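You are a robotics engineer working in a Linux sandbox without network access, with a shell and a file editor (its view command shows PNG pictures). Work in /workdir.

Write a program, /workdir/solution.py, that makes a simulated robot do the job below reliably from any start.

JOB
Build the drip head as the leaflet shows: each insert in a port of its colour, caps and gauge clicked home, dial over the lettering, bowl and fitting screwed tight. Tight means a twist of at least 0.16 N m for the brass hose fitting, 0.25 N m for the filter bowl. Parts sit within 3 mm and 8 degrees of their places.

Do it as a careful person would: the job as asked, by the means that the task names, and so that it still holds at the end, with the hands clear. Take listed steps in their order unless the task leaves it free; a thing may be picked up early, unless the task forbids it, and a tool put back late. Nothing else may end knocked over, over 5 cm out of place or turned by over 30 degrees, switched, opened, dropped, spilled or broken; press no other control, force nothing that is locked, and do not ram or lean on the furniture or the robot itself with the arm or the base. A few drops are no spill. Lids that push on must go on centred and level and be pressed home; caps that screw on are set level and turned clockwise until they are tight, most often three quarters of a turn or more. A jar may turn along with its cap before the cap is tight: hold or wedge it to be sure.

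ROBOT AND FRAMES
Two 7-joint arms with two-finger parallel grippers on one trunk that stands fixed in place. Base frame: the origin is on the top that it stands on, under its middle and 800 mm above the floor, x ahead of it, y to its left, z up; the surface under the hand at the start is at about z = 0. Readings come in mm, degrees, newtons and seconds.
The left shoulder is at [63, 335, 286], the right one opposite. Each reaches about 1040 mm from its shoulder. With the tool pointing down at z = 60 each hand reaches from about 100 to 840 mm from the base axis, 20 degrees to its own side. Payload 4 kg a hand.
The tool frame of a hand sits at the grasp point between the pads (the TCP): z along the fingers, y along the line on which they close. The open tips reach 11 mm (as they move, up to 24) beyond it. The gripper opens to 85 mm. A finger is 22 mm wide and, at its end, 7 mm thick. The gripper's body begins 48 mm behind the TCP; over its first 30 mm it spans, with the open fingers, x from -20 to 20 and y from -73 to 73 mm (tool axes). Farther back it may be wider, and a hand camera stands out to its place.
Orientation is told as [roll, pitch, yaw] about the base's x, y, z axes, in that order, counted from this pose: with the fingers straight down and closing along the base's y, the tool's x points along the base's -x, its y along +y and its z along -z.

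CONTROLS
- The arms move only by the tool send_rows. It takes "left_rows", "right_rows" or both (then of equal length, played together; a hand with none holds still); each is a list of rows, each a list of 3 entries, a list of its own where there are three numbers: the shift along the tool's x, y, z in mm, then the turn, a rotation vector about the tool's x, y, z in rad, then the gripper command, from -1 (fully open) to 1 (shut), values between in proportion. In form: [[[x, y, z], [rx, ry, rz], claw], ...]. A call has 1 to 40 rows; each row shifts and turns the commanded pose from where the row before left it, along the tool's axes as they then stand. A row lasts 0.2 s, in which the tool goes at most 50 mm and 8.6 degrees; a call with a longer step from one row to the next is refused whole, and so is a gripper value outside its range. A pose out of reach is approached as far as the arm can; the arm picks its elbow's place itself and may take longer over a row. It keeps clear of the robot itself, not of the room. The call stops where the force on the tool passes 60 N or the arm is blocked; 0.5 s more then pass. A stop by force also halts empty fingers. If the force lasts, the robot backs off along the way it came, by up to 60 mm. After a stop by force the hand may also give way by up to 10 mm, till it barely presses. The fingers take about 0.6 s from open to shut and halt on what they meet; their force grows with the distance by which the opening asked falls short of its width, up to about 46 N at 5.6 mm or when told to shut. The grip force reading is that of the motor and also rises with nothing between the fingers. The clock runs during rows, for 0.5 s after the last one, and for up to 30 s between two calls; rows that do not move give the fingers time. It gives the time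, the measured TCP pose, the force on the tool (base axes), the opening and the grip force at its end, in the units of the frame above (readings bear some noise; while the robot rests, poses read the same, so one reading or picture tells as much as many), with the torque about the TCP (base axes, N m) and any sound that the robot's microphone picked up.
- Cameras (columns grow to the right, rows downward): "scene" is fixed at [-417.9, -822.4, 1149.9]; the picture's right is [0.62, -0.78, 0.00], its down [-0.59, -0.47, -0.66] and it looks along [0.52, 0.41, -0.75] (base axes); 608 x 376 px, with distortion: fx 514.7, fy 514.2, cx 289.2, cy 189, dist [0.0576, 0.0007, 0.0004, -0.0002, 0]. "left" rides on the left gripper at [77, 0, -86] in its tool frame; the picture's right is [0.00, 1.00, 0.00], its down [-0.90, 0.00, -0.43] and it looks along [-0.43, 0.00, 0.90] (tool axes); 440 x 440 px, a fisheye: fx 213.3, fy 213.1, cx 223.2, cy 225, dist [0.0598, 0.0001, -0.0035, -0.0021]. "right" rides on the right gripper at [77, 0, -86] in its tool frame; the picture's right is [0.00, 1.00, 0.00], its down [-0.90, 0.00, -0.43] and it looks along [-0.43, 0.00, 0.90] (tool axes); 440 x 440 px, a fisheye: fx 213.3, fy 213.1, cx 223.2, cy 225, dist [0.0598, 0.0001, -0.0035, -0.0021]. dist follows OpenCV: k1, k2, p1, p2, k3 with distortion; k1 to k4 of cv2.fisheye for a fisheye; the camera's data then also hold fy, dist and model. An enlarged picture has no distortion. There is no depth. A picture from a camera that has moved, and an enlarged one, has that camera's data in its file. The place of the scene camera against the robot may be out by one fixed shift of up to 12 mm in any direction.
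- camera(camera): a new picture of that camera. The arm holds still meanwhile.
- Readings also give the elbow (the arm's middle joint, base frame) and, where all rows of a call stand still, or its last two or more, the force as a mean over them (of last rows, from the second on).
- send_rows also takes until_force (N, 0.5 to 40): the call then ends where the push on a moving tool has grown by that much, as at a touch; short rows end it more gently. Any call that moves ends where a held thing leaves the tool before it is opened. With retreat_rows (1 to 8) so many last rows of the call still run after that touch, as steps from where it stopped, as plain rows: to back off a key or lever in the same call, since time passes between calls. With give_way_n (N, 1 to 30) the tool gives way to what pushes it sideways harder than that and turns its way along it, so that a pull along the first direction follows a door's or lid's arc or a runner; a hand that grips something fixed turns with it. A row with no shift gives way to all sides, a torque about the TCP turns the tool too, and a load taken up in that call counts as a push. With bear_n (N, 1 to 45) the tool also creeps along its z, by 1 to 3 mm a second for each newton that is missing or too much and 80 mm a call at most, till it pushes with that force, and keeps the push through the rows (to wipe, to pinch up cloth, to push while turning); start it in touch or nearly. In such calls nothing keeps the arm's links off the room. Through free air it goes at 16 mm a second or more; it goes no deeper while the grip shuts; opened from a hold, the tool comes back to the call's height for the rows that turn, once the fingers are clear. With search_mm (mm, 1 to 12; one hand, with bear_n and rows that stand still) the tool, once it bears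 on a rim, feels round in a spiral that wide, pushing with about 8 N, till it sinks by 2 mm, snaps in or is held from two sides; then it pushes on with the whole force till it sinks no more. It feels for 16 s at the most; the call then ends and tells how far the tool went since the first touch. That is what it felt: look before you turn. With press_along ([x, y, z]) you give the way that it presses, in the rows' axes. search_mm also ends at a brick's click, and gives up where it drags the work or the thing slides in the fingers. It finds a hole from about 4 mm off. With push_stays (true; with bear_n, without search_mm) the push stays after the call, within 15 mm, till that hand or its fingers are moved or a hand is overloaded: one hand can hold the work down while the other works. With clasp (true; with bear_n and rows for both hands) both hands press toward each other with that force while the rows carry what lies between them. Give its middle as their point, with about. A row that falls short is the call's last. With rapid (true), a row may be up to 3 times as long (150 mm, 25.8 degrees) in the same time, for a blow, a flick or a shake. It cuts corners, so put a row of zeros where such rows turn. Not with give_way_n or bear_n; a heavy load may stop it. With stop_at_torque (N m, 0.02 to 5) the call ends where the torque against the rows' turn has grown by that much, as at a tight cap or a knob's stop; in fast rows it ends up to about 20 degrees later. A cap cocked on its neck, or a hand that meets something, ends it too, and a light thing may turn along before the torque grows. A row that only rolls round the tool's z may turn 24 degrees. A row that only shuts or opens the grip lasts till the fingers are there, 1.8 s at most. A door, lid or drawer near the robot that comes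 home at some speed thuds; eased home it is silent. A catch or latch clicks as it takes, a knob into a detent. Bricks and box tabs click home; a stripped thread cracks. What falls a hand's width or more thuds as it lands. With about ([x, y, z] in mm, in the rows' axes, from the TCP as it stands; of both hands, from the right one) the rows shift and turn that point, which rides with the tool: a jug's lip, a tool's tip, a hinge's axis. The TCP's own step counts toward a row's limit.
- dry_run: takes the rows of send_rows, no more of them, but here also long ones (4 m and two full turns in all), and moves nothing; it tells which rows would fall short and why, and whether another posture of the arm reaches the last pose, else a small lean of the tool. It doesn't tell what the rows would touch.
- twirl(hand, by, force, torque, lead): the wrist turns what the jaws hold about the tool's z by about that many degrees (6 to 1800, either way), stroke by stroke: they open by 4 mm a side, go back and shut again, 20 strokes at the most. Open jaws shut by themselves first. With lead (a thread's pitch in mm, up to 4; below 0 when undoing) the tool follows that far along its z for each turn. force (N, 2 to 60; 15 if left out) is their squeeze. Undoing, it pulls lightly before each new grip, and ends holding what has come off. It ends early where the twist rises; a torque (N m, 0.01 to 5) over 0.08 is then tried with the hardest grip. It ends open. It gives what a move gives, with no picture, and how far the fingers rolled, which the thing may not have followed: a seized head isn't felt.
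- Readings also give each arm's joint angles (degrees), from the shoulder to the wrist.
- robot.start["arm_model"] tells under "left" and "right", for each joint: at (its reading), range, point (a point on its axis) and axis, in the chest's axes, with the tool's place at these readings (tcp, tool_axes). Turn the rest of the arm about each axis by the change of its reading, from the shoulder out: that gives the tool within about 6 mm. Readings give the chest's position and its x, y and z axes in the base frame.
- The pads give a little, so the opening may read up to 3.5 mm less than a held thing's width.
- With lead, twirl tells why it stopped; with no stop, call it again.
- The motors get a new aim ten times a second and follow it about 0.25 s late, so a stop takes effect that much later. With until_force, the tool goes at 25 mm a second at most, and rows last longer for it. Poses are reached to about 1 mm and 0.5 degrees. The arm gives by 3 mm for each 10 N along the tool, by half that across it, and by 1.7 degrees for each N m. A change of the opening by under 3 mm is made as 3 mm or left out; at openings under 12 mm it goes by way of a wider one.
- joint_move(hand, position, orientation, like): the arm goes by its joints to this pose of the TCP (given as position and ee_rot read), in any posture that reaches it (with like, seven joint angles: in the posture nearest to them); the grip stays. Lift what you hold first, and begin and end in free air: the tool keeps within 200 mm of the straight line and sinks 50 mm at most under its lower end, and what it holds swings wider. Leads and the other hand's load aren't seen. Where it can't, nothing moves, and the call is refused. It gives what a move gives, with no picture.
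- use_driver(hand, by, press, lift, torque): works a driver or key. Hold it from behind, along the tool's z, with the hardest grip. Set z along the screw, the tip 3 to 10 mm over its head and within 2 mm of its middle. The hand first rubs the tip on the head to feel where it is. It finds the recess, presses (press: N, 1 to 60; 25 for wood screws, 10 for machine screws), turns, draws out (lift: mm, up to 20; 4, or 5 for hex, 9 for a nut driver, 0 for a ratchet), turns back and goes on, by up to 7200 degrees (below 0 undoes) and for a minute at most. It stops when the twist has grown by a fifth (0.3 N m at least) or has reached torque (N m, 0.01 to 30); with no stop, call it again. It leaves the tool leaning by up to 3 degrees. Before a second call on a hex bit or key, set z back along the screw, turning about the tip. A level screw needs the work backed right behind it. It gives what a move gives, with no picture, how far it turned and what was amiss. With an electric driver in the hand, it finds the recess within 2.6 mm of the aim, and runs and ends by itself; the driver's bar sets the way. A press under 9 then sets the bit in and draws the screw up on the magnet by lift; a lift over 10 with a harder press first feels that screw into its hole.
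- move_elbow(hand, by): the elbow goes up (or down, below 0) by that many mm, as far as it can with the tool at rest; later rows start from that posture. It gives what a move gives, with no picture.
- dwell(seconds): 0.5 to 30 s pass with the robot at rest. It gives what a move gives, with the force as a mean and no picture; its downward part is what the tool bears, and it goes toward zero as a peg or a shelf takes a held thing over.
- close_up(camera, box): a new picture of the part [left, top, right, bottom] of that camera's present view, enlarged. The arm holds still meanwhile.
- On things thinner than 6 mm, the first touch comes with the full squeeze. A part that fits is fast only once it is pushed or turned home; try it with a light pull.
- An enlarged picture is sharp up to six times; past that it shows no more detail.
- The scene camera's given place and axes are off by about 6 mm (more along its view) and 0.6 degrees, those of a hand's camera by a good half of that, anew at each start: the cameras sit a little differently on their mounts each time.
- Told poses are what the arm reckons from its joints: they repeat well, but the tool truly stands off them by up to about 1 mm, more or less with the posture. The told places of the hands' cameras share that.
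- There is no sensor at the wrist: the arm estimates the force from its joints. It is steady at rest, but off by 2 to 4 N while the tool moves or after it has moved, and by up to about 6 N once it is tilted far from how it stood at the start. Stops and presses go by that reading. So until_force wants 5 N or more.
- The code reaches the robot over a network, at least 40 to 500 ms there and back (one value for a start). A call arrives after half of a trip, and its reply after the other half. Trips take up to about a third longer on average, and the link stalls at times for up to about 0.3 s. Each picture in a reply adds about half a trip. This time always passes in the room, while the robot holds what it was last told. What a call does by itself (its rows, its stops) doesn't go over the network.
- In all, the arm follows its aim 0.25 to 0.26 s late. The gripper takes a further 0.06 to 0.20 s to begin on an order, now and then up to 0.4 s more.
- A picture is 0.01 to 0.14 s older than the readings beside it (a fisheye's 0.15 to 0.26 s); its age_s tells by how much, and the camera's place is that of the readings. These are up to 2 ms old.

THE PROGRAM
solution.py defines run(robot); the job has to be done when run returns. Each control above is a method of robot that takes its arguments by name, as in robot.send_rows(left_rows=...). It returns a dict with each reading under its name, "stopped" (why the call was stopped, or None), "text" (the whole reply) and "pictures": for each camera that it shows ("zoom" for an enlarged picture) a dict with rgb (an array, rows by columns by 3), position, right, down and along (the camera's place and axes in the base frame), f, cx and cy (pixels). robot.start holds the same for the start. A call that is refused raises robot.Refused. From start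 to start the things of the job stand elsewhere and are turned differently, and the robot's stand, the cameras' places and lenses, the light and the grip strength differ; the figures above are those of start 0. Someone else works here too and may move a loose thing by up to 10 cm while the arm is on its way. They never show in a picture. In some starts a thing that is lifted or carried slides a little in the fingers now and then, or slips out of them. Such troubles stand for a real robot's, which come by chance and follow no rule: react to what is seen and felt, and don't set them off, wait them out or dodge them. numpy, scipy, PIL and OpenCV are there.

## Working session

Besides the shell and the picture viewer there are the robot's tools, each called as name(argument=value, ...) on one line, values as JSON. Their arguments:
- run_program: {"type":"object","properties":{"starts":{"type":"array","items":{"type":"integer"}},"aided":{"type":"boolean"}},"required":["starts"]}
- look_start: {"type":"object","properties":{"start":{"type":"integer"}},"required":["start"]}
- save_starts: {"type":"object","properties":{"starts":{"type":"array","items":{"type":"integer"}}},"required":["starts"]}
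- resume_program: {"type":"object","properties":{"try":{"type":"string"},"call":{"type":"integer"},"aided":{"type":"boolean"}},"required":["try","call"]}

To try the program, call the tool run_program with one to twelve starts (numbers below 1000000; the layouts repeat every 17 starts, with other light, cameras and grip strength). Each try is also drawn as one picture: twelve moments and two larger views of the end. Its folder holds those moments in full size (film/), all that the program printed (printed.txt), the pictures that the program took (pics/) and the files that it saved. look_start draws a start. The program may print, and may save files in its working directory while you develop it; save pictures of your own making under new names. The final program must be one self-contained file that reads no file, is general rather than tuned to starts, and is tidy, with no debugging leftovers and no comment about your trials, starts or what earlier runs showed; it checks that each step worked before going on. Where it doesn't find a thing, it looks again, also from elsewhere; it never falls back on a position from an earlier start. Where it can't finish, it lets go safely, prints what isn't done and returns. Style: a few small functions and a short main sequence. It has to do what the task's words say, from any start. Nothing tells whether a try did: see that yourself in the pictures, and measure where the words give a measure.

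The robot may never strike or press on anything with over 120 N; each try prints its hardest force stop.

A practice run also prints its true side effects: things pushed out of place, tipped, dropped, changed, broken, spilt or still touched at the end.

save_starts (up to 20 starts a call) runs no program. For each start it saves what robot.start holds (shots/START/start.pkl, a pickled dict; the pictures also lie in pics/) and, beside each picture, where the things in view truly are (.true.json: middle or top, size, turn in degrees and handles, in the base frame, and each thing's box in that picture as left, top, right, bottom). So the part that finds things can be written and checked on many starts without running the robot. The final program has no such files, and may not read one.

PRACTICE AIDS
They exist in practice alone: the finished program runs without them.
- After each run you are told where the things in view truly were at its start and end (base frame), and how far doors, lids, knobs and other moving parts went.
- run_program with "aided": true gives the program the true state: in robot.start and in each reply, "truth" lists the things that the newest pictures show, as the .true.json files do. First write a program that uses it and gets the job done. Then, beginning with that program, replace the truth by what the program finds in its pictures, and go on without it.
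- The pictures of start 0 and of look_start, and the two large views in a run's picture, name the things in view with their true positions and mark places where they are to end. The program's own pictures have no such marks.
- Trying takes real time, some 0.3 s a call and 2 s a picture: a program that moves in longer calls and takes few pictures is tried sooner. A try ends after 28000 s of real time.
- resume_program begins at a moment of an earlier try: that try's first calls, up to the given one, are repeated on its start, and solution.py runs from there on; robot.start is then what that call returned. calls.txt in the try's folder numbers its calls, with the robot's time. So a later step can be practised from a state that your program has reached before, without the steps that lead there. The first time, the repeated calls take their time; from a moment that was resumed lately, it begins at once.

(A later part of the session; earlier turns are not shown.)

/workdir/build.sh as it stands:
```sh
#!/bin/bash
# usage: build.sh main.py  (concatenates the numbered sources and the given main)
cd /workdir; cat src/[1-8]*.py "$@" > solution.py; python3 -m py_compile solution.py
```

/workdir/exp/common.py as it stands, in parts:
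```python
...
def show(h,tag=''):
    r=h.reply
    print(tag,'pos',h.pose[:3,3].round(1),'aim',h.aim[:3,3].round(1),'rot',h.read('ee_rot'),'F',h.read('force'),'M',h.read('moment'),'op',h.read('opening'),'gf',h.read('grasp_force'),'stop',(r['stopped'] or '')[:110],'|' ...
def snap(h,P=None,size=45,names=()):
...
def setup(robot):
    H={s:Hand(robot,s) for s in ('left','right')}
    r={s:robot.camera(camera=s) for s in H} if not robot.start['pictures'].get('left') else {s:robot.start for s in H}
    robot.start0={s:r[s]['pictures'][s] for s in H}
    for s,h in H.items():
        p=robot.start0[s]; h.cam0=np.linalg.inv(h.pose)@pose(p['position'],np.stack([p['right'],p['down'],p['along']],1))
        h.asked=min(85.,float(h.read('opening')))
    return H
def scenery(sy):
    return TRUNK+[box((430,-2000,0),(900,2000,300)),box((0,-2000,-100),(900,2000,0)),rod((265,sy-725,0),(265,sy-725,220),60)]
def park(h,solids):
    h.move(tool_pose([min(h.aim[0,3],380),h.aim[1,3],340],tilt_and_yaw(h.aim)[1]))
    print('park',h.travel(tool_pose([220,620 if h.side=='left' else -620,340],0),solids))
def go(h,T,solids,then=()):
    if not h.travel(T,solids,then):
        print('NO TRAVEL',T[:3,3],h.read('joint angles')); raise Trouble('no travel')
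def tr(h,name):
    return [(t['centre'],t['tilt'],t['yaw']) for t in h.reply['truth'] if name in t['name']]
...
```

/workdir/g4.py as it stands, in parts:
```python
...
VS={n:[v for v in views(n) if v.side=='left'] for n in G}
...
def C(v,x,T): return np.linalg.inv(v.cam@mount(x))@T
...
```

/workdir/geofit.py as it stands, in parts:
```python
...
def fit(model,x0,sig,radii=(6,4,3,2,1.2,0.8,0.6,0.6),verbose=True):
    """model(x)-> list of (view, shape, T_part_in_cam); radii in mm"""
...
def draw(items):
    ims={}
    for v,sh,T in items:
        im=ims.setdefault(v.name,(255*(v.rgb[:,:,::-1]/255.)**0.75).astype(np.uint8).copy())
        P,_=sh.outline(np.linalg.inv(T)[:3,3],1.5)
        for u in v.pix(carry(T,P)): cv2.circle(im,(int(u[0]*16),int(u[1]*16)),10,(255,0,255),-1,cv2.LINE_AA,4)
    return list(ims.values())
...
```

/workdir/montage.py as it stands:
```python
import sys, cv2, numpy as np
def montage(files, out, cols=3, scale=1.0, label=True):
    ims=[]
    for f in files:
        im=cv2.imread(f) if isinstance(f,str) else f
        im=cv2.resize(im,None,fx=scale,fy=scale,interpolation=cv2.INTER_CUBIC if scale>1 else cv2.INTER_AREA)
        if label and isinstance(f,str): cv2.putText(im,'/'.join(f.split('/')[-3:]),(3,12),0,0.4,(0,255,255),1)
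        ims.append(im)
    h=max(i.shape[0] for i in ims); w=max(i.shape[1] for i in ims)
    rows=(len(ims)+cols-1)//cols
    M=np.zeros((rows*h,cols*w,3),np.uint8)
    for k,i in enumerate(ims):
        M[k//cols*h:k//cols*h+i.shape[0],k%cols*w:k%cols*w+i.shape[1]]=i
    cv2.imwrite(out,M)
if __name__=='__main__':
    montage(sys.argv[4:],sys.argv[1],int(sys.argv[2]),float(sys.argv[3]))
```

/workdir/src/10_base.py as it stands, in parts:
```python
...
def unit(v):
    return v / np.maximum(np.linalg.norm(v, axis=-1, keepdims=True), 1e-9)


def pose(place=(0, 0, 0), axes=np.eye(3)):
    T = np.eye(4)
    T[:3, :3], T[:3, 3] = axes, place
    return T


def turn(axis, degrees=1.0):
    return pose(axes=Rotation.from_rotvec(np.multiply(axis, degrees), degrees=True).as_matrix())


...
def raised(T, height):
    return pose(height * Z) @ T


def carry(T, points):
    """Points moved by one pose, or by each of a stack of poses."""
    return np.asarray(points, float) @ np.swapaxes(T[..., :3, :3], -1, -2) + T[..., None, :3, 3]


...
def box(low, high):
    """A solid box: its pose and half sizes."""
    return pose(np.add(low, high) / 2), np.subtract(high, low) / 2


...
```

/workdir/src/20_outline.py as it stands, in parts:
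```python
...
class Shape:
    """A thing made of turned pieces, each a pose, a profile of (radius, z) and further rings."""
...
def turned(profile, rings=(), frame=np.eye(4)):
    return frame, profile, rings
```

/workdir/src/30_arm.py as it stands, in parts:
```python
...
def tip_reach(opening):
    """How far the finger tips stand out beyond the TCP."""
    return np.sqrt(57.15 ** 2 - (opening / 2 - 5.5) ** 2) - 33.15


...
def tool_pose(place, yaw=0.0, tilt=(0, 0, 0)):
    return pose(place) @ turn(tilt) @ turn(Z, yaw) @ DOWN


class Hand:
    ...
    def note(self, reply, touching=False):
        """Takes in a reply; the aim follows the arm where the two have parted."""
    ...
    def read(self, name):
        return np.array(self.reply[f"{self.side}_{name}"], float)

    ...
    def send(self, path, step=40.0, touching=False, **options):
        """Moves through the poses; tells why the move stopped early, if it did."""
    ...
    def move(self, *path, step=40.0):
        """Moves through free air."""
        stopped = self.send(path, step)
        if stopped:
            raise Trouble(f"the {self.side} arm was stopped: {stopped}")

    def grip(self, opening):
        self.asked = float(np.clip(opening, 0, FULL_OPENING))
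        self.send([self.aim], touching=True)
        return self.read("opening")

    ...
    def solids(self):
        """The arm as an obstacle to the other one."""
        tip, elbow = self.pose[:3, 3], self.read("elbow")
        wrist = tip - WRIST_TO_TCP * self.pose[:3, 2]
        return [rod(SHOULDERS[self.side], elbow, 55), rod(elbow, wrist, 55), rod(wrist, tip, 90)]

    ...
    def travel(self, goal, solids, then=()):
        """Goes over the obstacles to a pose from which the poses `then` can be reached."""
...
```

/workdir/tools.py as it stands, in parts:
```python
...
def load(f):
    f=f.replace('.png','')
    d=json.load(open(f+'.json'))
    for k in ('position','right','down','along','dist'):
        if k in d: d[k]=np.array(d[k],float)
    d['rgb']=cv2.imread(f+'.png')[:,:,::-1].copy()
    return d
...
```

```bash
cd /workdir && d=$(ls -d runs/* | tail -1); cut -c1-250 $d/printed.txt | head -14; python3 montage.py v/a.png 5 0.62 $d/pics/*_zoom.png && echo ok
```

```text
park True
seal pos [299.1 145.8  44.9] aim [298.  145.   42.3] rot [ 0.  -0.1  0. ] F [-0.9 -1.3  8.7] M [ 0.29  0.12 -0.01] op 25.6 gf 29.0 stop  | 
[([298.0, 145.0, 107.0], 0, -90.0)] [298.1 145.5 127.3]
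over pos [298.8 -82.5 121.6] aim [298.3 -83.  122. ] rot [ 0.1 -0.1  0. ] F [ 0.1 -1.1  0.5] M [0.08 0.15 0.13] op 25.6 gf 28.6 stop  | 
   truth {'name': 'orange seal', 'centre': [298.0, -83.0, 101.0], 'yaw': -90.0, 'tilt': 0, 'foot_top_z': [98.0, 104.0]}
seat pos [298.7 -83.   97. ] aim [298.7 -83.   97. ] rot [0.1 0.  0. ] F [ 1.5 -1.1  2.1] M [0.1  0.35 0.16] op 20.8 gf 0.2 stop stopped in row 7 (left hand): the held thing left the tool; the commanded pose is now the measured one | 
   truth {'name': 'orange seal', 'centre': [304.0, -86.0, 70.0], 'yaw': -73.0, 'tilt': 0, 'foot_top_z': [67.0, 73.0]}
open pos [298.7 -82.9  96.9] aim [298.7 -83.   97. ] rot [ 0.1 -0.1  0. ] F [ 1.4 -1.2  0.9] M [0.11 0.33 0.17] op 60.0 gf 0.0 stop  | 
[([301.0, -84.0, 63.0], 25, -75.0)]
   truth {'name': 'orange seal', 'centre': [301.0, -84.0, 63.0], 'yaw': -75.0, 'tilt': 25, 'foot_top_z': [45.0, 82.0]}
seat pos [298.2 -83.1 114.8] aim [298.2 -83.1 114.8] rot [-0.1 -0.2  0. ] F [-0.2 -1.1  2.5] M [ 0.11 -0.05  0.22] op 26.0 gf 17.4 stop stopped in row 9 (left hand): the force on the tool changed by as much as was asked; the commanded pose now li | 
bowl down pos [372.8 150.   73.8] aim [373.  150.   74.2] rot [0. 0. 0.] F [ 1.8 -0.8  1.5] M [0.2  0.31 0.31] op 70.4 gf 0.0 stop  | 
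bowl pos [372.8 150.1  73.8] aim [373.  150.   74.2] rot [0. 0. 0.] F [ 1.7 -1.   1.5] M [0.22 0.31 0.29] op 54.0 gf 45.2 stop  | 
   truth {'name': 'filter screen', 'centre': [298.0, -83.0, 92.0], 'yaw': -14.0, 'tilt': 0, 'foot_top_z': [67.0, 117.0]}
ok
```

View /workdir/v/a.png

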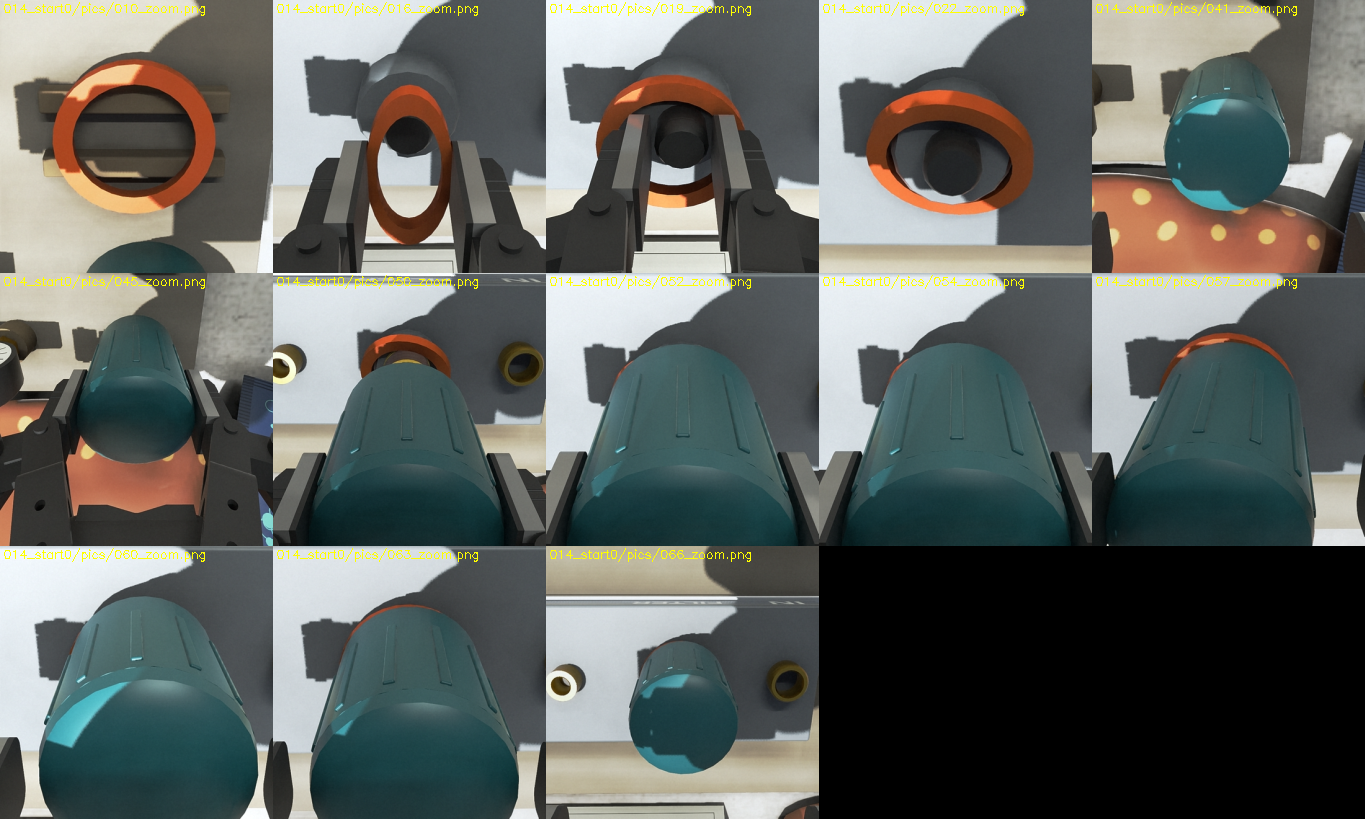

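```bash
cd /workdir && sed -n 5,20p runs/014_start0/calls.txt && cat > exp/m5.py <<'EOF'
def run(robot):
    H=setup(robot); L,R=H['left'],H['right']
    sy=145; S=scenery(sy); L.asked=20
    c=np.array([298,sy,24.]); boss=np.array([298.3,sy-228,0]); sock=np.array([298.3,sy-304.5,0])
    P=tool_pose(boss+(68.5+23.5)*Z)
    L.move(raised(P,18),step=5); L.grip(33); show(L,'relax'); print(tr(L,'seal'))
    L.send([P],step=3,until_force=6); show(L,'seat'); snap(L,boss+70*Z,names=['seal'])
    L.grip(60); show(L,'open'); print(tr(L,'seal')); snap(L,boss+55*Z,names=['seal'])
    L.move(raised(P,10)); L.grip(42)
    for f in (6,10,15,20):
        L.send([tool_pose(boss+(45+tip_reach(42))*Z)],step=3,until_force=f); show(L,'press%d'%f); print(L.pose[2,3]-tip_reach(42),tr(L,'seal'))
    L.move(raised(P,50)); snap(L,boss+55*Z,names=['seal'])
    p=np.array([203,-18,38.])
    G=tool_pose([p[0],p[1],p[2]+25+tip_reach(27)-25],0)
    L.grip(45); go(L,raised(G,90),S,[G]); L.move(G,step=15); L.grip(23)
    L.move(raised(G,90),step=15)
    P=pose(boss+(84.4+25)*Z-p)@G
    go(L,raised(P,6),S,[P])
    L.send([raised(P,-20)],step=3,until_force=6); L.grip(45); L.move(raised(P,70))
    # bowl
    p=np.array([373,sy+5,13.])
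    G=tool_pose(p+(76-35+tip_reach(52))*Z,0)
    L.grip(70); go(L,raised(G,80),S,[G]); L.send([G],step=8,until_force=8); L.grip(46)
    L.move(raised(G,120),step=15)
    P=pose(boss+67.6*Z-p)@G
    go(L,raised(P,62),S,[P])
    L.move(raised(P,6),step=10)
    L.send([raised(P,-20)],step=3,until_force=8); show(L,'bowl seat'); print('foot',L.pose[2,3]-G[2,3]+13); snap(L,boss+70*Z,50,['bowl'])
    for k in range(2):
        r=L.note(robot.twirl(hand='left',by=720,force=30,torque=0.4,lead=3)); show(L,'twirl'); print(tr(L,'seal'))
        L.asked=min(85.,float(L.read('opening')))
        snap(L,boss+70*Z,50)
        if 'twist' in r['text'] or 'torque' in r['text']: break
    L.grip(70); L.move(raised(L.aim,90)); L.move(pose([-60,0,-20])@L.aim); snap(L,boss+70*Z,80)
EOF
./build.sh exp/common.py exp/m5.py
```

```text
5 6.8 s send_rows
6 7.0 s dry_run
7 10.7 s send_rows
8 10.8 s close_up
9 12.6 s send_rows
10 14.9 s send_rows
11 16.8 s send_rows
12 19.4 s send_rows
13 19.6 s close_up
14 21.9 s send_rows
15 22.0 s close_up
16 23.4 s send_rows
17 24.4 s send_rows
18 24.6 s close_up
19 25.7 s send_rows
20 25.9 s dry_run
```

resume_program(try="014_start0", call=12, aided=true)

```text
start 0: the program ran to its end; ended at 181 s after 46 calls; force stops 0; side effects: none; picture: runs/015_start0/film.png
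truly, at the start (base frame, mm): red flow insert middle [249.0, -427.0, 27.0], turned -33.0 degrees; green flow insert middle [190.0, -524.0, 14.0], turned -43.0 degrees; blue flow insert middle [400.0, -368.0, 27.0], turned 155.0 degrees; blue flow insert middle [288.0, -469.0, 27.0], turned -151.0 degrees; red flow insert middle [213.0, -480.0, 27.0], turned 80.0 degrees; green flow insert middle [379.0, -540.0, 7.0], turned -179.0 degrees; inlet strainer middle [244.0, 93.0, 27.0], turned -161.0 degrees; orange seal middle [298.0, 145.0, 24.0], turned -90.0 degrees; filter screen middle [203.0, -18.0, 38.0], turned -13.0 degrees; barbed cap middle [108.0, -423.0, 14.0], turned 23.0 degrees; barbed cap middle [205.0, -243.0, 37.0], turned -90.0 degrees; barbed cap middle [256.0, -386.0, 27.0], turned -13.0 degrees; barbed cap middle [181.0, -563.0, 14.0], turned 58.0 degrees; barbed cap middle [165.0, -466.0, 15.0], turned -102.0 degrees; barbed cap middle [141.0, -515.0, 14.0], turned 8.0 degrees; brass hose fitting middle [167.0, 206.0, 17.0], turned -72.0 degrees
truly, at the end (base frame, mm): red flow insert middle [249.0, -427.0, 27.0], turned -33.0 degrees; green flow insert middle [190.0, -524.0, 14.0], turned -43.0 degrees; blue flow insert middle [400.0, -368.0, 27.0], turned 155.0 degrees; blue flow insert middle [288.0, -469.0, 27.0], turned -151.0 degrees; red flow insert middle [213.0, -480.0, 27.0], turned 80.0 degrees; green flow insert middle [379.0, -540.0, 7.0], turned -179.0 degrees; inlet strainer middle [244.0, 93.0, 27.0], turned -161.0 degrees; orange seal middle [299.0, -82.0, 52.0], turned -89.0 degrees; filter screen middle [298.0, -82.0, 92.0], turned -15.0 degrees; barbed cap middle [108.0, -423.0, 14.0], turned 23.0 degrees; barbed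 cap middle [205.0, -243.0, 37.0], turned -90.0 degrees; barbed cap middle [256.0, -386.0, 27.0], turned -13.0 degrees; barbed cap middle [181.0, -563.0, 14.0], turned 58.0 degrees; barbed cap middle [165.0, -468.0, 15.0], turned -99.0 degrees; barbed cap middle [141.0, -515.0, 14.0], turned 8.0 degrees; brass hose fitting middle [167.0, 206.0, 17.0], turned -72.0 degrees
3 ] op 33.6 gf 0.6 stop  | 
   truth {'name': 'orange seal', 'centre': [298.0, -82.0, 66.0], 'yaw': -89.0, 'tilt': 4, 'foot_top_z': [61.0, 71.0]}
open pos [298.4 -83.4  92. ] aim [298.3 -83.   92. ] rot [-0.1  0.   0. ] F [-0.9 -0.9  1.7] M [0.17 0.05 0.25] op 60.4 gf 0.1 stop  | 
[([298.0, -82.0, 66.0], 3, -89.0)]
   truth {'name': 'orange seal', 'centre': [298.0, -82.0, 66.0], 'yaw': -89.0, 'tilt': 3, 'foot_top_z': [62.0, 70.0]}
press6 pos [298.  -83.7  90.4] aim [298.  -83.7  90.4] rot [-0.1  0.   0. ] F [ 0.9 -0.4  1.6] M [0.24 0.1  0.19] op 42.4 gf 0.0 stop stopped in row 6 (left hand): the force on the tool changed by as much as was asked; the commanded pose now li | 
68.5420687536788 [([298.0, -82.0, 65.0], 0, -89.0)]
press10 pos [298.6 -83.9  85.3] aim [298.6 -83.9  85.3] rot [-0.2 -0.1  0. ] F [-0.5 -2.2 -0.5] M [ 0.4  -0.06  0.16] op 42.4 gf 0.1 stop stopped in row 5 (left hand): the force on the tool changed by as much as was asked; the commanded pose now li | 
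63.4420687536788 [([299.0, -83.0, 58.0], 0, -89.0)]
press15 pos [298.2 -83.4  77.2] aim [298.2 -83.4  77.2] rot [0.1 0.2 0. ] F [-2.1 -0.7  2. ] M [ 0.13 -0.2   0.19] op 42.8 gf 0.7 stop stopped in row 7 (left hand): the force on the tool changed by as much as was asked; the commanded pose now li | 
55.3420687536788 [([299.0, -83.0, 52.0], 0, -89.0)]
press20 pos [298.3 -83.5  77.3] aim [298.3 -83.5  77.3] rot [ 0.1  0.  -0.1] F [-0.4 -1.   1. ] M [ 0.09 -0.07  0.16] op 41.2 gf 0.2 stop stopped in row 4 (left hand): the force on the tool changed by as much as was asked; the commanded pose now li | 
55.4420687536788 [([299.0, -83.0, 52.0], 0, -89.0)]
   truth {'name': 'orange seal', 'centre': [299.0, -83.0, 52.0], 'yaw': -89.0, 'tilt': 0, 'foot_top_z': [49.0, 55.0]}
bowl seat pos [297.6 -82.9 121.4] aim [297.6 -82.9 121.4] rot [ 0.   0.  -0.1] F [-0.2 -2.9  1.4] M [0.49 0.11 0.23] op 54.0 gf 44.4 stop stopped in row 8 (left hand): the force on the tool changed by as much as was asked; the commanded pose now li | 
foot 60.20328032577824
twirl pos [299.  -82.8 118.6] aim [299.  -82.8 118.6] rot [ 0.4  0.2 -0.4] F [-0.2 -0.4  0.7] M [0.09 0.06 0.21] op 66.8 gf 0.1 stop  | fingers rolled: 720.0 / strokes: 6
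[([299.0, -83.0, 52.0], 0, -89.0)]
twirl pos [298.3 -82.7 118.2] aim [298.3 -82.7 118.2] rot [ 0.1 -0.5 56.3] F [-0.1 -1.1 -0.7] M [0.23 0.06 0.14] op 66.8 gf 0.1 stop the twist at the wrist rose to the torque asked for | fingers rolled: 335.0 / strokes: 5
[([299.0, -82.0, 52.0], 0, -89.0)]
```

```bash
cd /workdir && d=$(ls -d runs/* | tail -1); echo $d; cut -c1-220 $d/printed.txt | head -10; python3 montage.py v/a.png 4 0.7 $d/pics/*_zoom.png && echo ok
```

```text
runs/015_start0
relax pos [298.3 -82.8 110.3] aim [298.3 -83.  110. ] rot [ 0.  -0.1  0. ] F [ 0.8 -1.4  1.4] M [0.24 0.26 0.23] op 33.6 gf 0.2 stop  | 
[([298.0, -81.0, 66.0], 12, -90.0)]
seat pos [298.6 -84.   93.7] aim [298.3 -83.   92. ] rot [-0.1 -0.1  0. ] F [-0.5 -0.6  4.7] M [0.09 0.17 0.3 ] op 33.6 gf 0.6 stop  | 
   truth {'name': 'orange seal', 'centre': [298.0, -82.0, 66.0], 'yaw': -89.0, 'tilt': 4, 'foot_top_z': [61.0, 71.0]}
open pos [298.4 -83.4  92. ] aim [298.3 -83.   92. ] rot [-0.1  0.   0. ] F [-0.9 -0.9  1.7] M [0.17 0.05 0.25] op 60.4 gf 0.1 stop  | 
[([298.0, -82.0, 66.0], 3, -89.0)]
   truth {'name': 'orange seal', 'centre': [298.0, -82.0, 66.0], 'yaw': -89.0, 'tilt': 3, 'foot_top_z': [62.0, 70.0]}
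press6 pos [298.  -83.7  90.4] aim [298.  -83.7  90.4] rot [-0.1  0.   0. ] F [ 0.9 -0.4  1.6] M [0.24 0.1  0.19] op 42.4 gf 0.0 stop stopped in row 6 (left hand): the force on the tool changed by as much as was asked; t
68.5420687536788 [([298.0, -82.0, 65.0], 0, -89.0)]
press10 pos [298.6 -83.9  85.3] aim [298.6 -83.9  85.3] rot [-0.2 -0.1  0. ] F [-0.5 -2.2 -0.5] M [ 0.4  -0.06  0.16] op 42.4 gf 0.1 stop stopped in row 5 (left hand): the force on the tool changed by as much as was aske
ok
```

View /workdir/v/a.png

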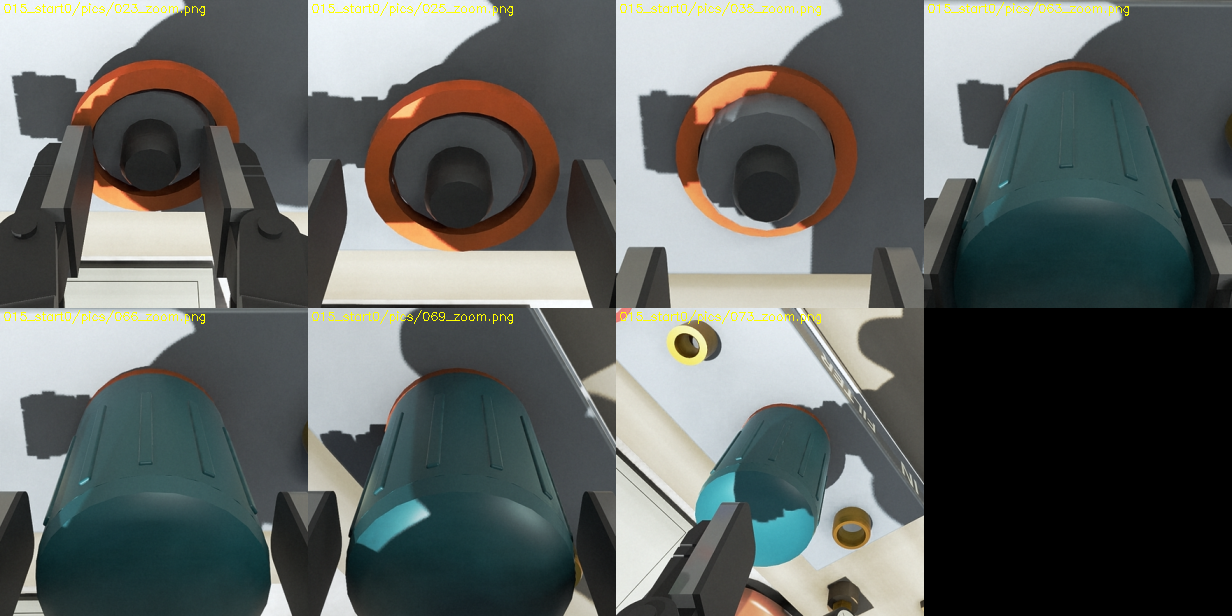

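```bash
cd /workdir
tail -3 runs/015_start0/calls.txt; sed -n 1,12p g4.py; cat > g6.py <<'EOF'
src=open('g4.py').read().split('def m1')[0]; exec(src)
c=pickle.load(open('g4.pkl','rb'))
def m(x):
    sh=Shape(turned([(x['r'],-x['t']),(x['r'],x['t'])],[(x['rd'],-x['t'])],turn(Y,90)))
    return [(v,sh,C(v,c,pose([x['x'],x['y'],x['z']])@turn(Z,x['yaw']))) for v in VS['gauge']]
best=[]
for z in (60,68,76):
  for x0 in (368,374):
    x=fit(m,dict(x=x0,y=268,z=z,yaw=0,r=21,t=10,rd=19),{'yaw':1,'x':10,'y':10,'z':10,'r':.3,'t':.1,'rd':.3},radii=(8,6,4,3,2),verbose=False)
    x=fit(m,x,{},radii=(2,1.5,1,.7,.6)); best.append(x)
ims=draw(m(best[3]))
montage(ims,'v/a.png',3,.8)
EOF
python3 g6.py
```

```text
56 179.4 s send_rows
57 180.4 s send_rows
58 180.6 s close_up
from geofit import *
from montage import montage
import pickle
g=pickle.load(open('g3.pkl','rb'))
VS={n:[v for v in views(n) if v.side=='left'] for n in G}
def mount(x): return nudge(np.array([x['l'+str(i)] for i in range(6)]))
def C(v,x,T): return np.linalg.inv(v.cam@mount(x))@T
def m1(x):
    out=[]
    sh=Shape(turned([(x['or'],0),(x['or'],6)],[(x['oi'],6)]))
    out+=[(v,sh,C(v,x,pose([x['ox'],x['oy'],21]))) for v in VS['seal']]
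    return out
med res 0.154 {'x': 362.7, 'y': 265.94, 'z': 61.74, 'yaw': -0.04, 'r': 21.81, 't': 9.6, 'rd': 19.53}
med res 0.206 {'x': 372.81, 'y': 266.76, 'z': 61.6, 'yaw': 6.1, 'r': 22.06, 't': 9.34, 'rd': 22.18}
med res 0.168 {'x': 363.19, 'y': 267.09, 'z': 61.9, 'yaw': -0.59, 'r': 20.75, 't': 9.98, 'rd': 20.68}
med res 0.221 {'x': 373.15, 'y': 267.96, 'z': 65.82, 'yaw': 5.87, 'r': 24.11, 't': 9.72, 'rd': 24.18}
med res 0.246 {'x': 367.63, 'y': 266.79, 'z': 78.51, 'yaw': 1.13, 'r': 22.4, 't': 9.87, 'rd': 20.77}
med res 0.241 {'x': 372.64, 'y': 267.67, 'z': 71.9, 'yaw': 5.48, 'r': 24.31, 't': 10.23, 'rd': 24.33}
```

```bash
cd /workdir && cat > exp/m6.py <<'EOF'
def run(robot):
    H=setup(robot); L,R=H['left'],H['right']
    sy=145; S=scenery(sy)+[box((250,sy-480,0),(346,sy-130,135))]
    sock=np.array([298.3,sy-304.5,0]); port=np.array([273.3,sy-402,0])
    p=np.array([249,-427,27.])
    L.move(raised(L.aim,100))
    G=tool_pose([p[0],p[1],p[2]+14+tip_reach(14)-12],0)
    L.grip(28); go(L,raised(G,80),S,[G]); L.move(G,step=15); L.grip(9); show(L,'insert')
    L.move(raised(G,70),step=15)
    P=pose(port+(63.2+14)*Z-p)@G
    L.move(raised(P,25),raised(P,5),step=15); show(L,'over'); snap(L,port+70*Z,25); print(tr(L,'red'))
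    L.send([raised(P,-18)],step=3,until_force=6); show(L,'seat'); print('tips',L.pose[2,3]-tip_reach(14),tr(L,'red'))
    L.grip(28); print(tr(L,'red')); L.move(raised(P,40)); snap(L,port+60*Z,25)
    L.grip(0); L.send([tool_pose(port+(60+24)*Z)],step=3,until_force=25); show(L,'press'); print('tips',L.pose[2,3]-24,tr(L,'red')); L.move(raised(P,40))
    # cap
    p=np.array([205,-243,13.])
    G=tool_pose(p+(12+tip_reach(28))*Z,0)
    L.grip(42); L.move(raised(G,85)); snap(L,p+20*Z,30); L.move(G,step=15); L.grip(22); show(L,'cap')
    L.move(raised(G,85),step=15)
    P=pose(port+63.2*Z-p)@G
    L.move(raised(P,30),step=15); snap(L,port+80*Z,35); L.move(raised(P,4),step=5); snap(L,port+70*Z,35)
    for f in (6,12,20,30):
        L.send([raised(P,-28)],step=3,until_force=f); show(L,'cap%d'%f); print('foot',L.pose[2,3]-G[2,3]+13,tr(L,'cap')[1])
    L.grip(42); L.move(raised(P,60)); snap(L,port+60*Z,35)
    # gauge
    p=np.array([363,sy-78,62.])
    G=tool_pose(p+(tip_reach(44)-10)*Z,0)
    L.move(raised(L.aim,80)); L.grip(58); go(L,raised(G,110),S,[G]); L.move(raised(G,50)); snap(L,p-10*Z,45,['gauge']); L.send([G],step=8,until_force=8); L.grip(37); show(L,'gauge')
    L.move(raised(G,30),step=5); show(L,'lifted'); snap(L,p+20*Z,40,['gauge'])
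    L.move(raised(G,130),step=15)
    W=pose([-60,-150,130])@G
    L.move(W); print('held',W[:3,3],p-G[:3,3])
    for yaw,tilt in ((90,-55),(60,-55)):
        V=tool_pose([0,0,0],yaw)@turn(Y,tilt)
        cam=carry(V,[[77,0,-86]])[0]; look=V[:3,:3]@unit(np.array([-0.3,0,0.95]))
        V[:3,3]=W[:3,3]-30*Z-260*look-cam
        print(V[:3,3],look)
        if R.travel(V,S+L.solids()): snap(R,W[:3,3]-25*Z,45,['gauge'])
    park(R,S)
    P=pose(sock+(65.4+49)*Z-p)@G
    L.move(raised(P,60),step=20); snap(L,sock+80*Z,45); L.move(raised(P,10),step=8);  snap(L,sock+80*Z,45)
    for f in (6,12,20,30):
        L.send([raised(P,-28)],step=3,until_force=f); show(L,'gauge%d'%f); print('centre',L.pose[2,3]-G[2,3]+62)
    L.grip(56); L.move(raised(P,60)); snap(L,sock+80*Z,50,['gauge'])
EOF
./build.sh exp/common.py exp/m6.py
```

```text
(no output)
```

resume_program(try="015_start0", call=58, aided=true)

```text
start 0: the program crashed; ended at 186 s after 8 calls; force stops 0; side effects: none; picture: runs/016_start0/film.png
truly, at the start (base frame, mm): red flow insert middle [249.0, -427.0, 27.0], turned -33.0 degrees; green flow insert middle [190.0, -524.0, 14.0], turned -43.0 degrees; blue flow insert middle [400.0, -368.0, 27.0], turned 155.0 degrees; blue flow insert middle [288.0, -469.0, 27.0], turned -151.0 degrees; red flow insert middle [213.0, -480.0, 27.0], turned 80.0 degrees; green flow insert middle [379.0, -540.0, 7.0], turned -179.0 degrees; inlet strainer middle [244.0, 93.0, 27.0], turned -161.0 degrees; orange seal middle [298.0, 145.0, 24.0], turned -90.0 degrees; filter screen middle [203.0, -18.0, 38.0], turned -13.0 degrees; barbed cap middle [108.0, -423.0, 14.0], turned 23.0 degrees; barbed cap middle [205.0, -243.0, 37.0], turned -90.0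 degrees; barbed cap middle [256.0, -386.0, 27.0], turned -13.0 degrees; barbed cap middle [181.0, -563.0, 14.0], turned 58.0 degrees; barbed cap middle [165.0, -466.0, 15.0], turned -102.0 degrees; barbed cap middle [141.0, -515.0, 14.0], turned 8.0 degrees; brass hose fitting middle [167.0, 206.0, 17.0], turned -72.0 degrees
truly, at the end (base frame, mm): red flow insert middle [249.0, -427.0, 27.0], turned -33.0 degrees; green flow insert middle [190.0, -524.0, 14.0], turned -43.0 degrees; blue flow insert middle [400.0, -368.0, 27.0], turned 155.0 degrees; blue flow insert middle [288.0, -469.0, 27.0], turned -151.0 degrees; red flow insert middle [213.0, -480.0, 27.0], turned 80.0 degrees; inlet strainer middle [244.0, 93.0, 27.0], turned -161.0 degrees; orange seal middle [301.0, -82.0, 52.0], turned -90.0 degrees; barbed cap middle [108.0, -423.0, 14.0], turned 23.0 degrees; barbed cap middle [205.0, -243.0, 37.0], turned -90.0 degrees; barbed cap middle [256.0, -386.0, 27.0], turned -13.0 degrees; barbed cap middle [181.0, -563.0, 14.0], turned 58.0 degrees; barbed cap middle [165.0, -468.0, 15.0], turned -99.0 degrees; barbed cap middle [141.0, -515.0, 14.0], turned 8.0 degrees; brass hose fitting middle [167.0, 206.0, 17.0], turned -72.0 degrees; filter bowl middle [300.0, -82.0, 92.0], turned -81.0 degrees; pressure gauge middle [363.0, 67.0, 48.0], turned -90.0 degrees
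NO TRAVEL [ 249.         -427.          132.98031157] [ 44.3  24.2 -33.8  83.4  14.   77.1  45.8]
Traceback (most recent call last):
  File "solution.py", line 364, in run
    L.grip(28); go(L,raised(G,80),S,[G]); L.move(G,step=15); L.grip(9); show(L,'insert')
                ~~^^^^^^^^^^^^^^^^^^^^^^
  File "solution.py", line 352, in go
    print('NO TRAVEL',T[:3,3],h.read('joint angles')); raise Trouble('no travel')
                                                       ^^^^^^^^^^^^^^^^^^^^^^^^^^
<run_path>.Trouble: no travel
```

```bash
cd /workdir && d=$(ls -d runs/* | tail -1); echo $d; cut -c1-290 $d/printed.txt | head -24; python3 montage.py v/a.png 5 0.62 $d/pics/*_zoom.png && echo ok
```

```text
runs/016_start0
NO TRAVEL [ 249.         -427.          132.98031157] [ 44.3  24.2 -33.8  83.4  14.   77.1  45.8]
Traceback (most recent call last):
  File "solution.py", line 364, in run
    L.grip(28); go(L,raised(G,80),S,[G]); L.move(G,step=15); L.grip(9); show(L,'insert')
                ~~^^^^^^^^^^^^^^^^^^^^^^
  File "solution.py", line 352, in go
    print('NO TRAVEL',T[:3,3],h.read('joint angles')); raise Trouble('no travel')
                                                       ^^^^^^^^^^^^^^^^^^^^^^^^^^
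<run_path>.Trouble: no travel
ok
```

```bash
cd /workdir && python3 - <<'EOF'
s=open('exp/m6.py').read()
s=s.replace("port=np.array([273.3,sy-402,0])","port=np.array([323.3,sy-452,0])").replace("p=np.array([249,-427,27.])","p=np.array([288,-469,27.]); snap(L); print([(t['name'],t['centre'],t['size'],t['yaw']) for t in L.reply['truth'][-3:]])")
a=s.index("    G=tool_pose([p[0],p[1],p[2]+14"); b=s.index("    # cap")
s=s[:a]+"    park(L,S)\n"+s[a:b].replace('L.','R.').replace('(L,','(R,').replace("'red'","'blue'")+"    park(R,S)\n"+s[b:]
s=s.replace("L.grip(42); L.move(raised(G,85)); snap","L.grip(42); go(L,raised(G,85),S); snap")
open('exp/m6.py','w').write(s)
EOF
./build.sh exp/common.py exp/m6.py
```

```text
(no output)
```

resume_program(try="015_start0", call=58, aided=true)

```text
start 0: the program crashed; ended at 196 s after 9 calls; force stops 0; side effects: none; picture: runs/017_start0/film.png
truly, at the start (base frame, mm): red flow insert middle [249.0, -427.0, 27.0], turned -33.0 degrees; green flow insert middle [190.0, -524.0, 14.0], turned -43.0 degrees; blue flow insert middle [400.0, -368.0, 27.0], turned 155.0 degrees; blue flow insert middle [288.0, -469.0, 27.0], turned -151.0 degrees; red flow insert middle [213.0, -480.0, 27.0], turned 80.0 degrees; green flow insert middle [379.0, -540.0, 7.0], turned -179.0 degrees; inlet strainer middle [244.0, 93.0, 27.0], turned -161.0 degrees; orange seal middle [298.0, 145.0, 24.0], turned -90.0 degrees; filter screen middle [203.0, -18.0, 38.0], turned -13.0 degrees; barbed cap middle [108.0, -423.0, 14.0], turned 23.0 degrees; barbed cap middle [205.0, -243.0, 37.0], turned -90.0 degrees; barbed cap middle [256.0, -386.0, 27.0], turned -13.0 degrees; barbed cap middle [181.0, -563.0, 14.0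], turned 58.0 degrees; barbed cap middle [165.0, -466.0, 15.0], turned -102.0 degrees; barbed cap middle [141.0, -515.0, 14.0], turned 8.0 degrees; brass hose fitting middle [167.0, 206.0, 17.0], turned -72.0 degrees
truly, at the end (base frame, mm): red flow insert middle [249.0, -427.0, 27.0], turned -33.0 degrees; green flow insert middle [190.0, -524.0, 14.0], turned -43.0 degrees; blue flow insert middle [400.0, -368.0, 27.0], turned 155.0 degrees; blue flow insert middle [288.0, -469.0, 27.0], turned -151.0 degrees; red flow insert middle [213.0, -480.0, 27.0], turned 80.0 degrees; inlet strainer middle [244.0, 93.0, 27.0], turned -161.0 degrees; orange seal middle [301.0, -82.0, 52.0], turned -90.0 degrees; barbed cap middle [108.0, -423.0, 14.0], turned 23.0 degrees; barbed cap middle [205.0, -243.0, 37.0], turned -90.0 degrees; barbed cap middle [256.0, -386.0, 27.0], turned -13.0 degrees; barbed cap middle [181.0, -563.0, 14.0], turned 58.0 degrees; barbed cap middle [165.0, -468.0, 15.0], turned -99.0 degrees; barbed cap middle [141.0, -515.0, 14.0], turned 8.0 degrees; brass hose fitting middle [167.0, 206.0, 17.0], turned -72.0 degrees; filter bowl middle [300.0, -82.0, 92.0], turned -81.0 degrees; pressure gauge middle [363.0, 67.0, 48.0], turned -90.0 degrees
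[('brass hose fitting', [167.0, 206.0, 17.0], [34.0, 34.0, 58.0], -72.0), ('filter bowl', [300.0, -82.0, 92.0], [54.0, 54.0, 75.0], -81.0), ('pressure gauge', [363.0, 67.0, 48.0], [44.0, 20.0, 70.0], -90.0)]
park True
NO TRAVEL [ 288.         -469.          132.98031157] [ -30.5    2.5   32.7   98.3   -1.4   79.6 -116.6]
Traceback (most recent call last):
  File "solution.py", line 365, in run
    R.grip(28); go(R,raised(G,80),S,[G]); R.move(G,step=15); R.grip(9); show(R,'insert')
                ~~^^^^^^^^^^^^^^^^^^^^^^
  File "solution.py", line 352, in go
    print('NO TRAVEL',T[:3,3],h.read('joint angles')); raise Trouble('no travel')
                                                       ^^^^^^^^^^^^^^^^^^^^^^^^^^
<run_path>.Trouble: no travel
```

```bash
cd /workdir && d=$(ls -d runs/* | tail -1); echo $d; cut -c1-290 $d/printed.txt | head -24; python3 montage.py v/a.png 5 0.62 $(ls $d/pics/*_zoom.png | tail -15) && echo ok
```

```text
runs/017_start0
[('brass hose fitting', [167.0, 206.0, 17.0], [34.0, 34.0, 58.0], -72.0), ('filter bowl', [300.0, -82.0, 92.0], [54.0, 54.0, 75.0], -81.0), ('pressure gauge', [363.0, 67.0, 48.0], [44.0, 20.0, 70.0], -90.0)]
park True
NO TRAVEL [ 288.         -469.          132.98031157] [ -30.5    2.5   32.7   98.3   -1.4   79.6 -116.6]
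Traceback (most recent call last):
  File "solution.py", line 365, in run
    R.grip(28); go(R,raised(G,80),S,[G]); R.move(G,step=15); R.grip(9); show(R,'insert')
                ~~^^^^^^^^^^^^^^^^^^^^^^
  File "solution.py", line 352, in go
    print('NO TRAVEL',T[:3,3],h.read('joint angles')); raise Trouble('no travel')
                                                       ^^^^^^^^^^^^^^^^^^^^^^^^^^
<run_path>.Trouble: no travel
ok
```

```bash
cd /workdir && sed -i 's/rod((265,sy-725,0),(265,sy-725,220),60)/rod((265,sy-725,0),(265,sy-725,220),40)/' exp/common.py && sed -i 's/tip_reach(14)-12\],0)/tip_reach(14)-12],-90)/' exp/m6.py && ./build.sh exp/common.py exp/m6.py
```

```text
(no output)
```

resume_program(try="015_start0", call=58, aided=true)

```text
start 0: the program crashed; ended at 242 s after 31 calls; force stops 0; side effects: none; picture: runs/018_start0/film.png
truly, at the start (base frame, mm): red flow insert middle [249.0, -427.0, 27.0], turned -33.0 degrees; green flow insert middle [190.0, -524.0, 14.0], turned -43.0 degrees; blue flow insert middle [400.0, -368.0, 27.0], turned 155.0 degrees; blue flow insert middle [288.0, -469.0, 27.0], turned -151.0 degrees; red flow insert middle [213.0, -480.0, 27.0], turned 80.0 degrees; green flow insert middle [379.0, -540.0, 7.0], turned -179.0 degrees; inlet strainer middle [244.0, 93.0, 27.0], turned -161.0 degrees; orange seal middle [298.0, 145.0, 24.0], turned -90.0 degrees; filter screen middle [203.0, -18.0, 38.0], turned -13.0 degrees; barbed cap middle [108.0, -423.0, 14.0], turned 23.0 degrees; barbed cap middle [205.0, -243.0, 37.0], turned -90.0 degrees; barbed cap middle [256.0, -386.0, 27.0], turned -13.0 degrees; barbed cap middle [181.0, -563.0, 14.0], turned 58.0 degrees; barbed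 cap middle [165.0, -466.0, 15.0], turned -102.0 degrees; barbed cap middle [141.0, -515.0, 14.0], turned 8.0 degrees; brass hose fitting middle [167.0, 206.0, 17.0], turned -72.0 degrees
truly, at the end (base frame, mm): red flow insert middle [249.0, -427.0, 27.0], turned -33.0 degrees; green flow insert middle [190.0, -524.0, 14.0], turned -43.0 degrees; blue flow insert middle [400.0, -368.0, 27.0], turned 155.0 degrees; blue flow insert middle [323.0, -306.0, 63.0], turned -146.0 degrees; red flow insert middle [213.0, -480.0, 27.0], turned 80.0 degrees; inlet strainer middle [244.0, 93.0, 27.0], turned -161.0 degrees; orange seal middle [301.0, -82.0, 52.0], turned -90.0 degrees; barbed cap middle [108.0, -423.0, 14.0], turned 23.0 degrees; barbed cap middle [205.0, -243.0, 37.0], turned -90.0 degrees; barbed cap middle [256.0, -386.0, 27.0], turned -13.0 degrees; barbed cap middle [181.0, -563.0, 14.0], turned 58.0 degrees; barbed cap middle [165.0, -468.0, 15.0], turned -99.0 degrees; barbed cap middle [141.0, -515.0, 14.0], turned 8.0 degrees; brass hose fitting middle [167.0, 206.0, 17.0], turned -72.0 degrees; filter bowl middle [300.0, -82.0, 92.0], turned -81.0 degrees; pressure gauge middle [363.0, 67.0, 48.0], turned -90.0 degrees
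[('brass hose fitting', [167.0, 206.0, 17.0], [34.0, 34.0, 58.0], -72.0), ('filter bowl', [300.0, -82.0, 92.0], [54.0, 54.0, 75.0], -81.0), ('pressure gauge', [363.0, 67.0, 48.0], [44.0, 20.0, 70.0], -90.0)]
park True
insert pos [ 288.  -468.7   53. ] aim [ 288. -469.   53.] rot [ -0.1  -0.1 -90.1] F [ 0.7 -1.   0.8] M [0.15 0.15 0.19] op 14.0 gf 29.1 stop  | 
over pos [ 322.2 -307.8  107.6] aim [ 323.3 -307.   108.2] rot [ -0.1  -0.1 -90.1] F [ 0.  -2.2 -0.2] M [0.33 0.11 0.14] op 14.0 gf 29.4 stop  | 
[([400.0, -368.0, 27.0], 0, 155.0), ([322.0, -308.0, 82.0], 0, -151.0)]
seat pos [ 322.5 -306.5   89. ] aim [ 322.5 -306.5   89. ] rot [ -0.1  -0.1 -90.1] F [ 0.  -1.2  1.3] M [0.24 0.07 0.24] op 14.0 gf 29.7 stop stopped in row 8 (right hand): the force on the tool changed by as much as was asked; the commanded pose now l | 
tips 65.01968843074633 [([400.0, -368.0, 27.0], 0, 155.0), ([323.0, -306.0, 63.0], 1, -150.0)]
[([400.0, -368.0, 27.0], 0, 155.0), ([323.0, -306.0, 63.0], 0, -150.0)]
press pos [ 323.7 -307.5  100.7] aim [ 323.7 -307.5  100.7] rot [  0.1  -0.1 -15.2] F [ 0.2 -2.2  3.4] M [0.33 0.09 0.09] op 0.0 gf 36.0 stop stopped in row 19 (right hand): the force on the tool changed by as much as was asked; the commanded pose now  | 
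tips 76.7 [([400.0, -368.0, 27.0], 0, 155.0), ([323.0, -306.0, 63.0], 0, -145.0)]
park True
NO TRAVEL [ 205.         -243.          133.36435658] [ -32.3    2.7   31.    98.2   -1.3   79.7 -116.5]
Traceback (most recent call last):
  File "solution.py", line 376, in run
    L.grip(42); go(L,raised(G,85),S); snap(L,p+20*Z,30); L.move(G,step=15); L.grip(22); show(L,'cap')
                ~~^^^^^^^^^^^^^^^^^^
  File "solution.py", line 352, in go
    print('NO TRAVEL',T[:3,3],h.read('joint angles')); raise Trouble('no travel')
                                                       ^^^^^^^^^^^^^^^^^^^^^^^^^^
<run_path>.Trouble: no travel
```

```bash
cd /workdir && d=$(ls -d runs/* | tail -1); echo $d; cut -c1-290 $d/printed.txt | head -20; python3 montage.py v/a.png 5 0.62 $(ls $d/pics/*_zoom.png | tail -15) && echo ok
```

```text
runs/018_start0
[('brass hose fitting', [167.0, 206.0, 17.0], [34.0, 34.0, 58.0], -72.0), ('filter bowl', [300.0, -82.0, 92.0], [54.0, 54.0, 75.0], -81.0), ('pressure gauge', [363.0, 67.0, 48.0], [44.0, 20.0, 70.0], -90.0)]
park True
insert pos [ 288.  -468.7   53. ] aim [ 288. -469.   53.] rot [ -0.1  -0.1 -90.1] F [ 0.7 -1.   0.8] M [0.15 0.15 0.19] op 14.0 gf 29.1 stop  | 
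over pos [ 322.2 -307.8  107.6] aim [ 323.3 -307.   108.2] rot [ -0.1  -0.1 -90.1] F [ 0.  -2.2 -0.2] M [0.33 0.11 0.14] op 14.0 gf 29.4 stop  | 
[([400.0, -368.0, 27.0], 0, 155.0), ([322.0, -308.0, 82.0], 0, -151.0)]
seat pos [ 322.5 -306.5   89. ] aim [ 322.5 -306.5   89. ] rot [ -0.1  -0.1 -90.1] F [ 0.  -1.2  1.3] M [0.24 0.07 0.24] op 14.0 gf 29.7 stop stopped in row 8 (right hand): the force on the tool changed by as much as was asked; the commanded pose now l | 
tips 65.01968843074633 [([400.0, -368.0, 27.0], 0, 155.0), ([323.0, -306.0, 63.0], 1, -150.0)]
[([400.0, -368.0, 27.0], 0, 155.0), ([323.0, -306.0, 63.0], 0, -150.0)]
press pos [ 323.7 -307.5  100.7] aim [ 323.7 -307.5  100.7] rot [  0.1  -0.1 -15.2] F [ 0.2 -2.2  3.4] M [0.33 0.09 0.09] op 0.0 gf 36.0 stop stopped in row 19 (right hand): the force on the tool changed by as much as was asked; the commanded pose now  | 
tips 76.7 [([400.0, -368.0, 27.0], 0, 155.0), ([323.0, -306.0, 63.0], 0, -145.0)]
park True
NO TRAVEL [ 205.         -243.          133.36435658] [ -32.3    2.7   31.    98.2   -1.3   79.7 -116.5]
Traceback (most recent call last):
  File "solution.py", line 376, in run
    L.grip(42); go(L,raised(G,85),S); snap(L,p+20*Z,30); L.move(G,step=15); L.grip(22); show(L,'cap')
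                ~~^^^^^^^^^^^^^^^^^^
ok
```

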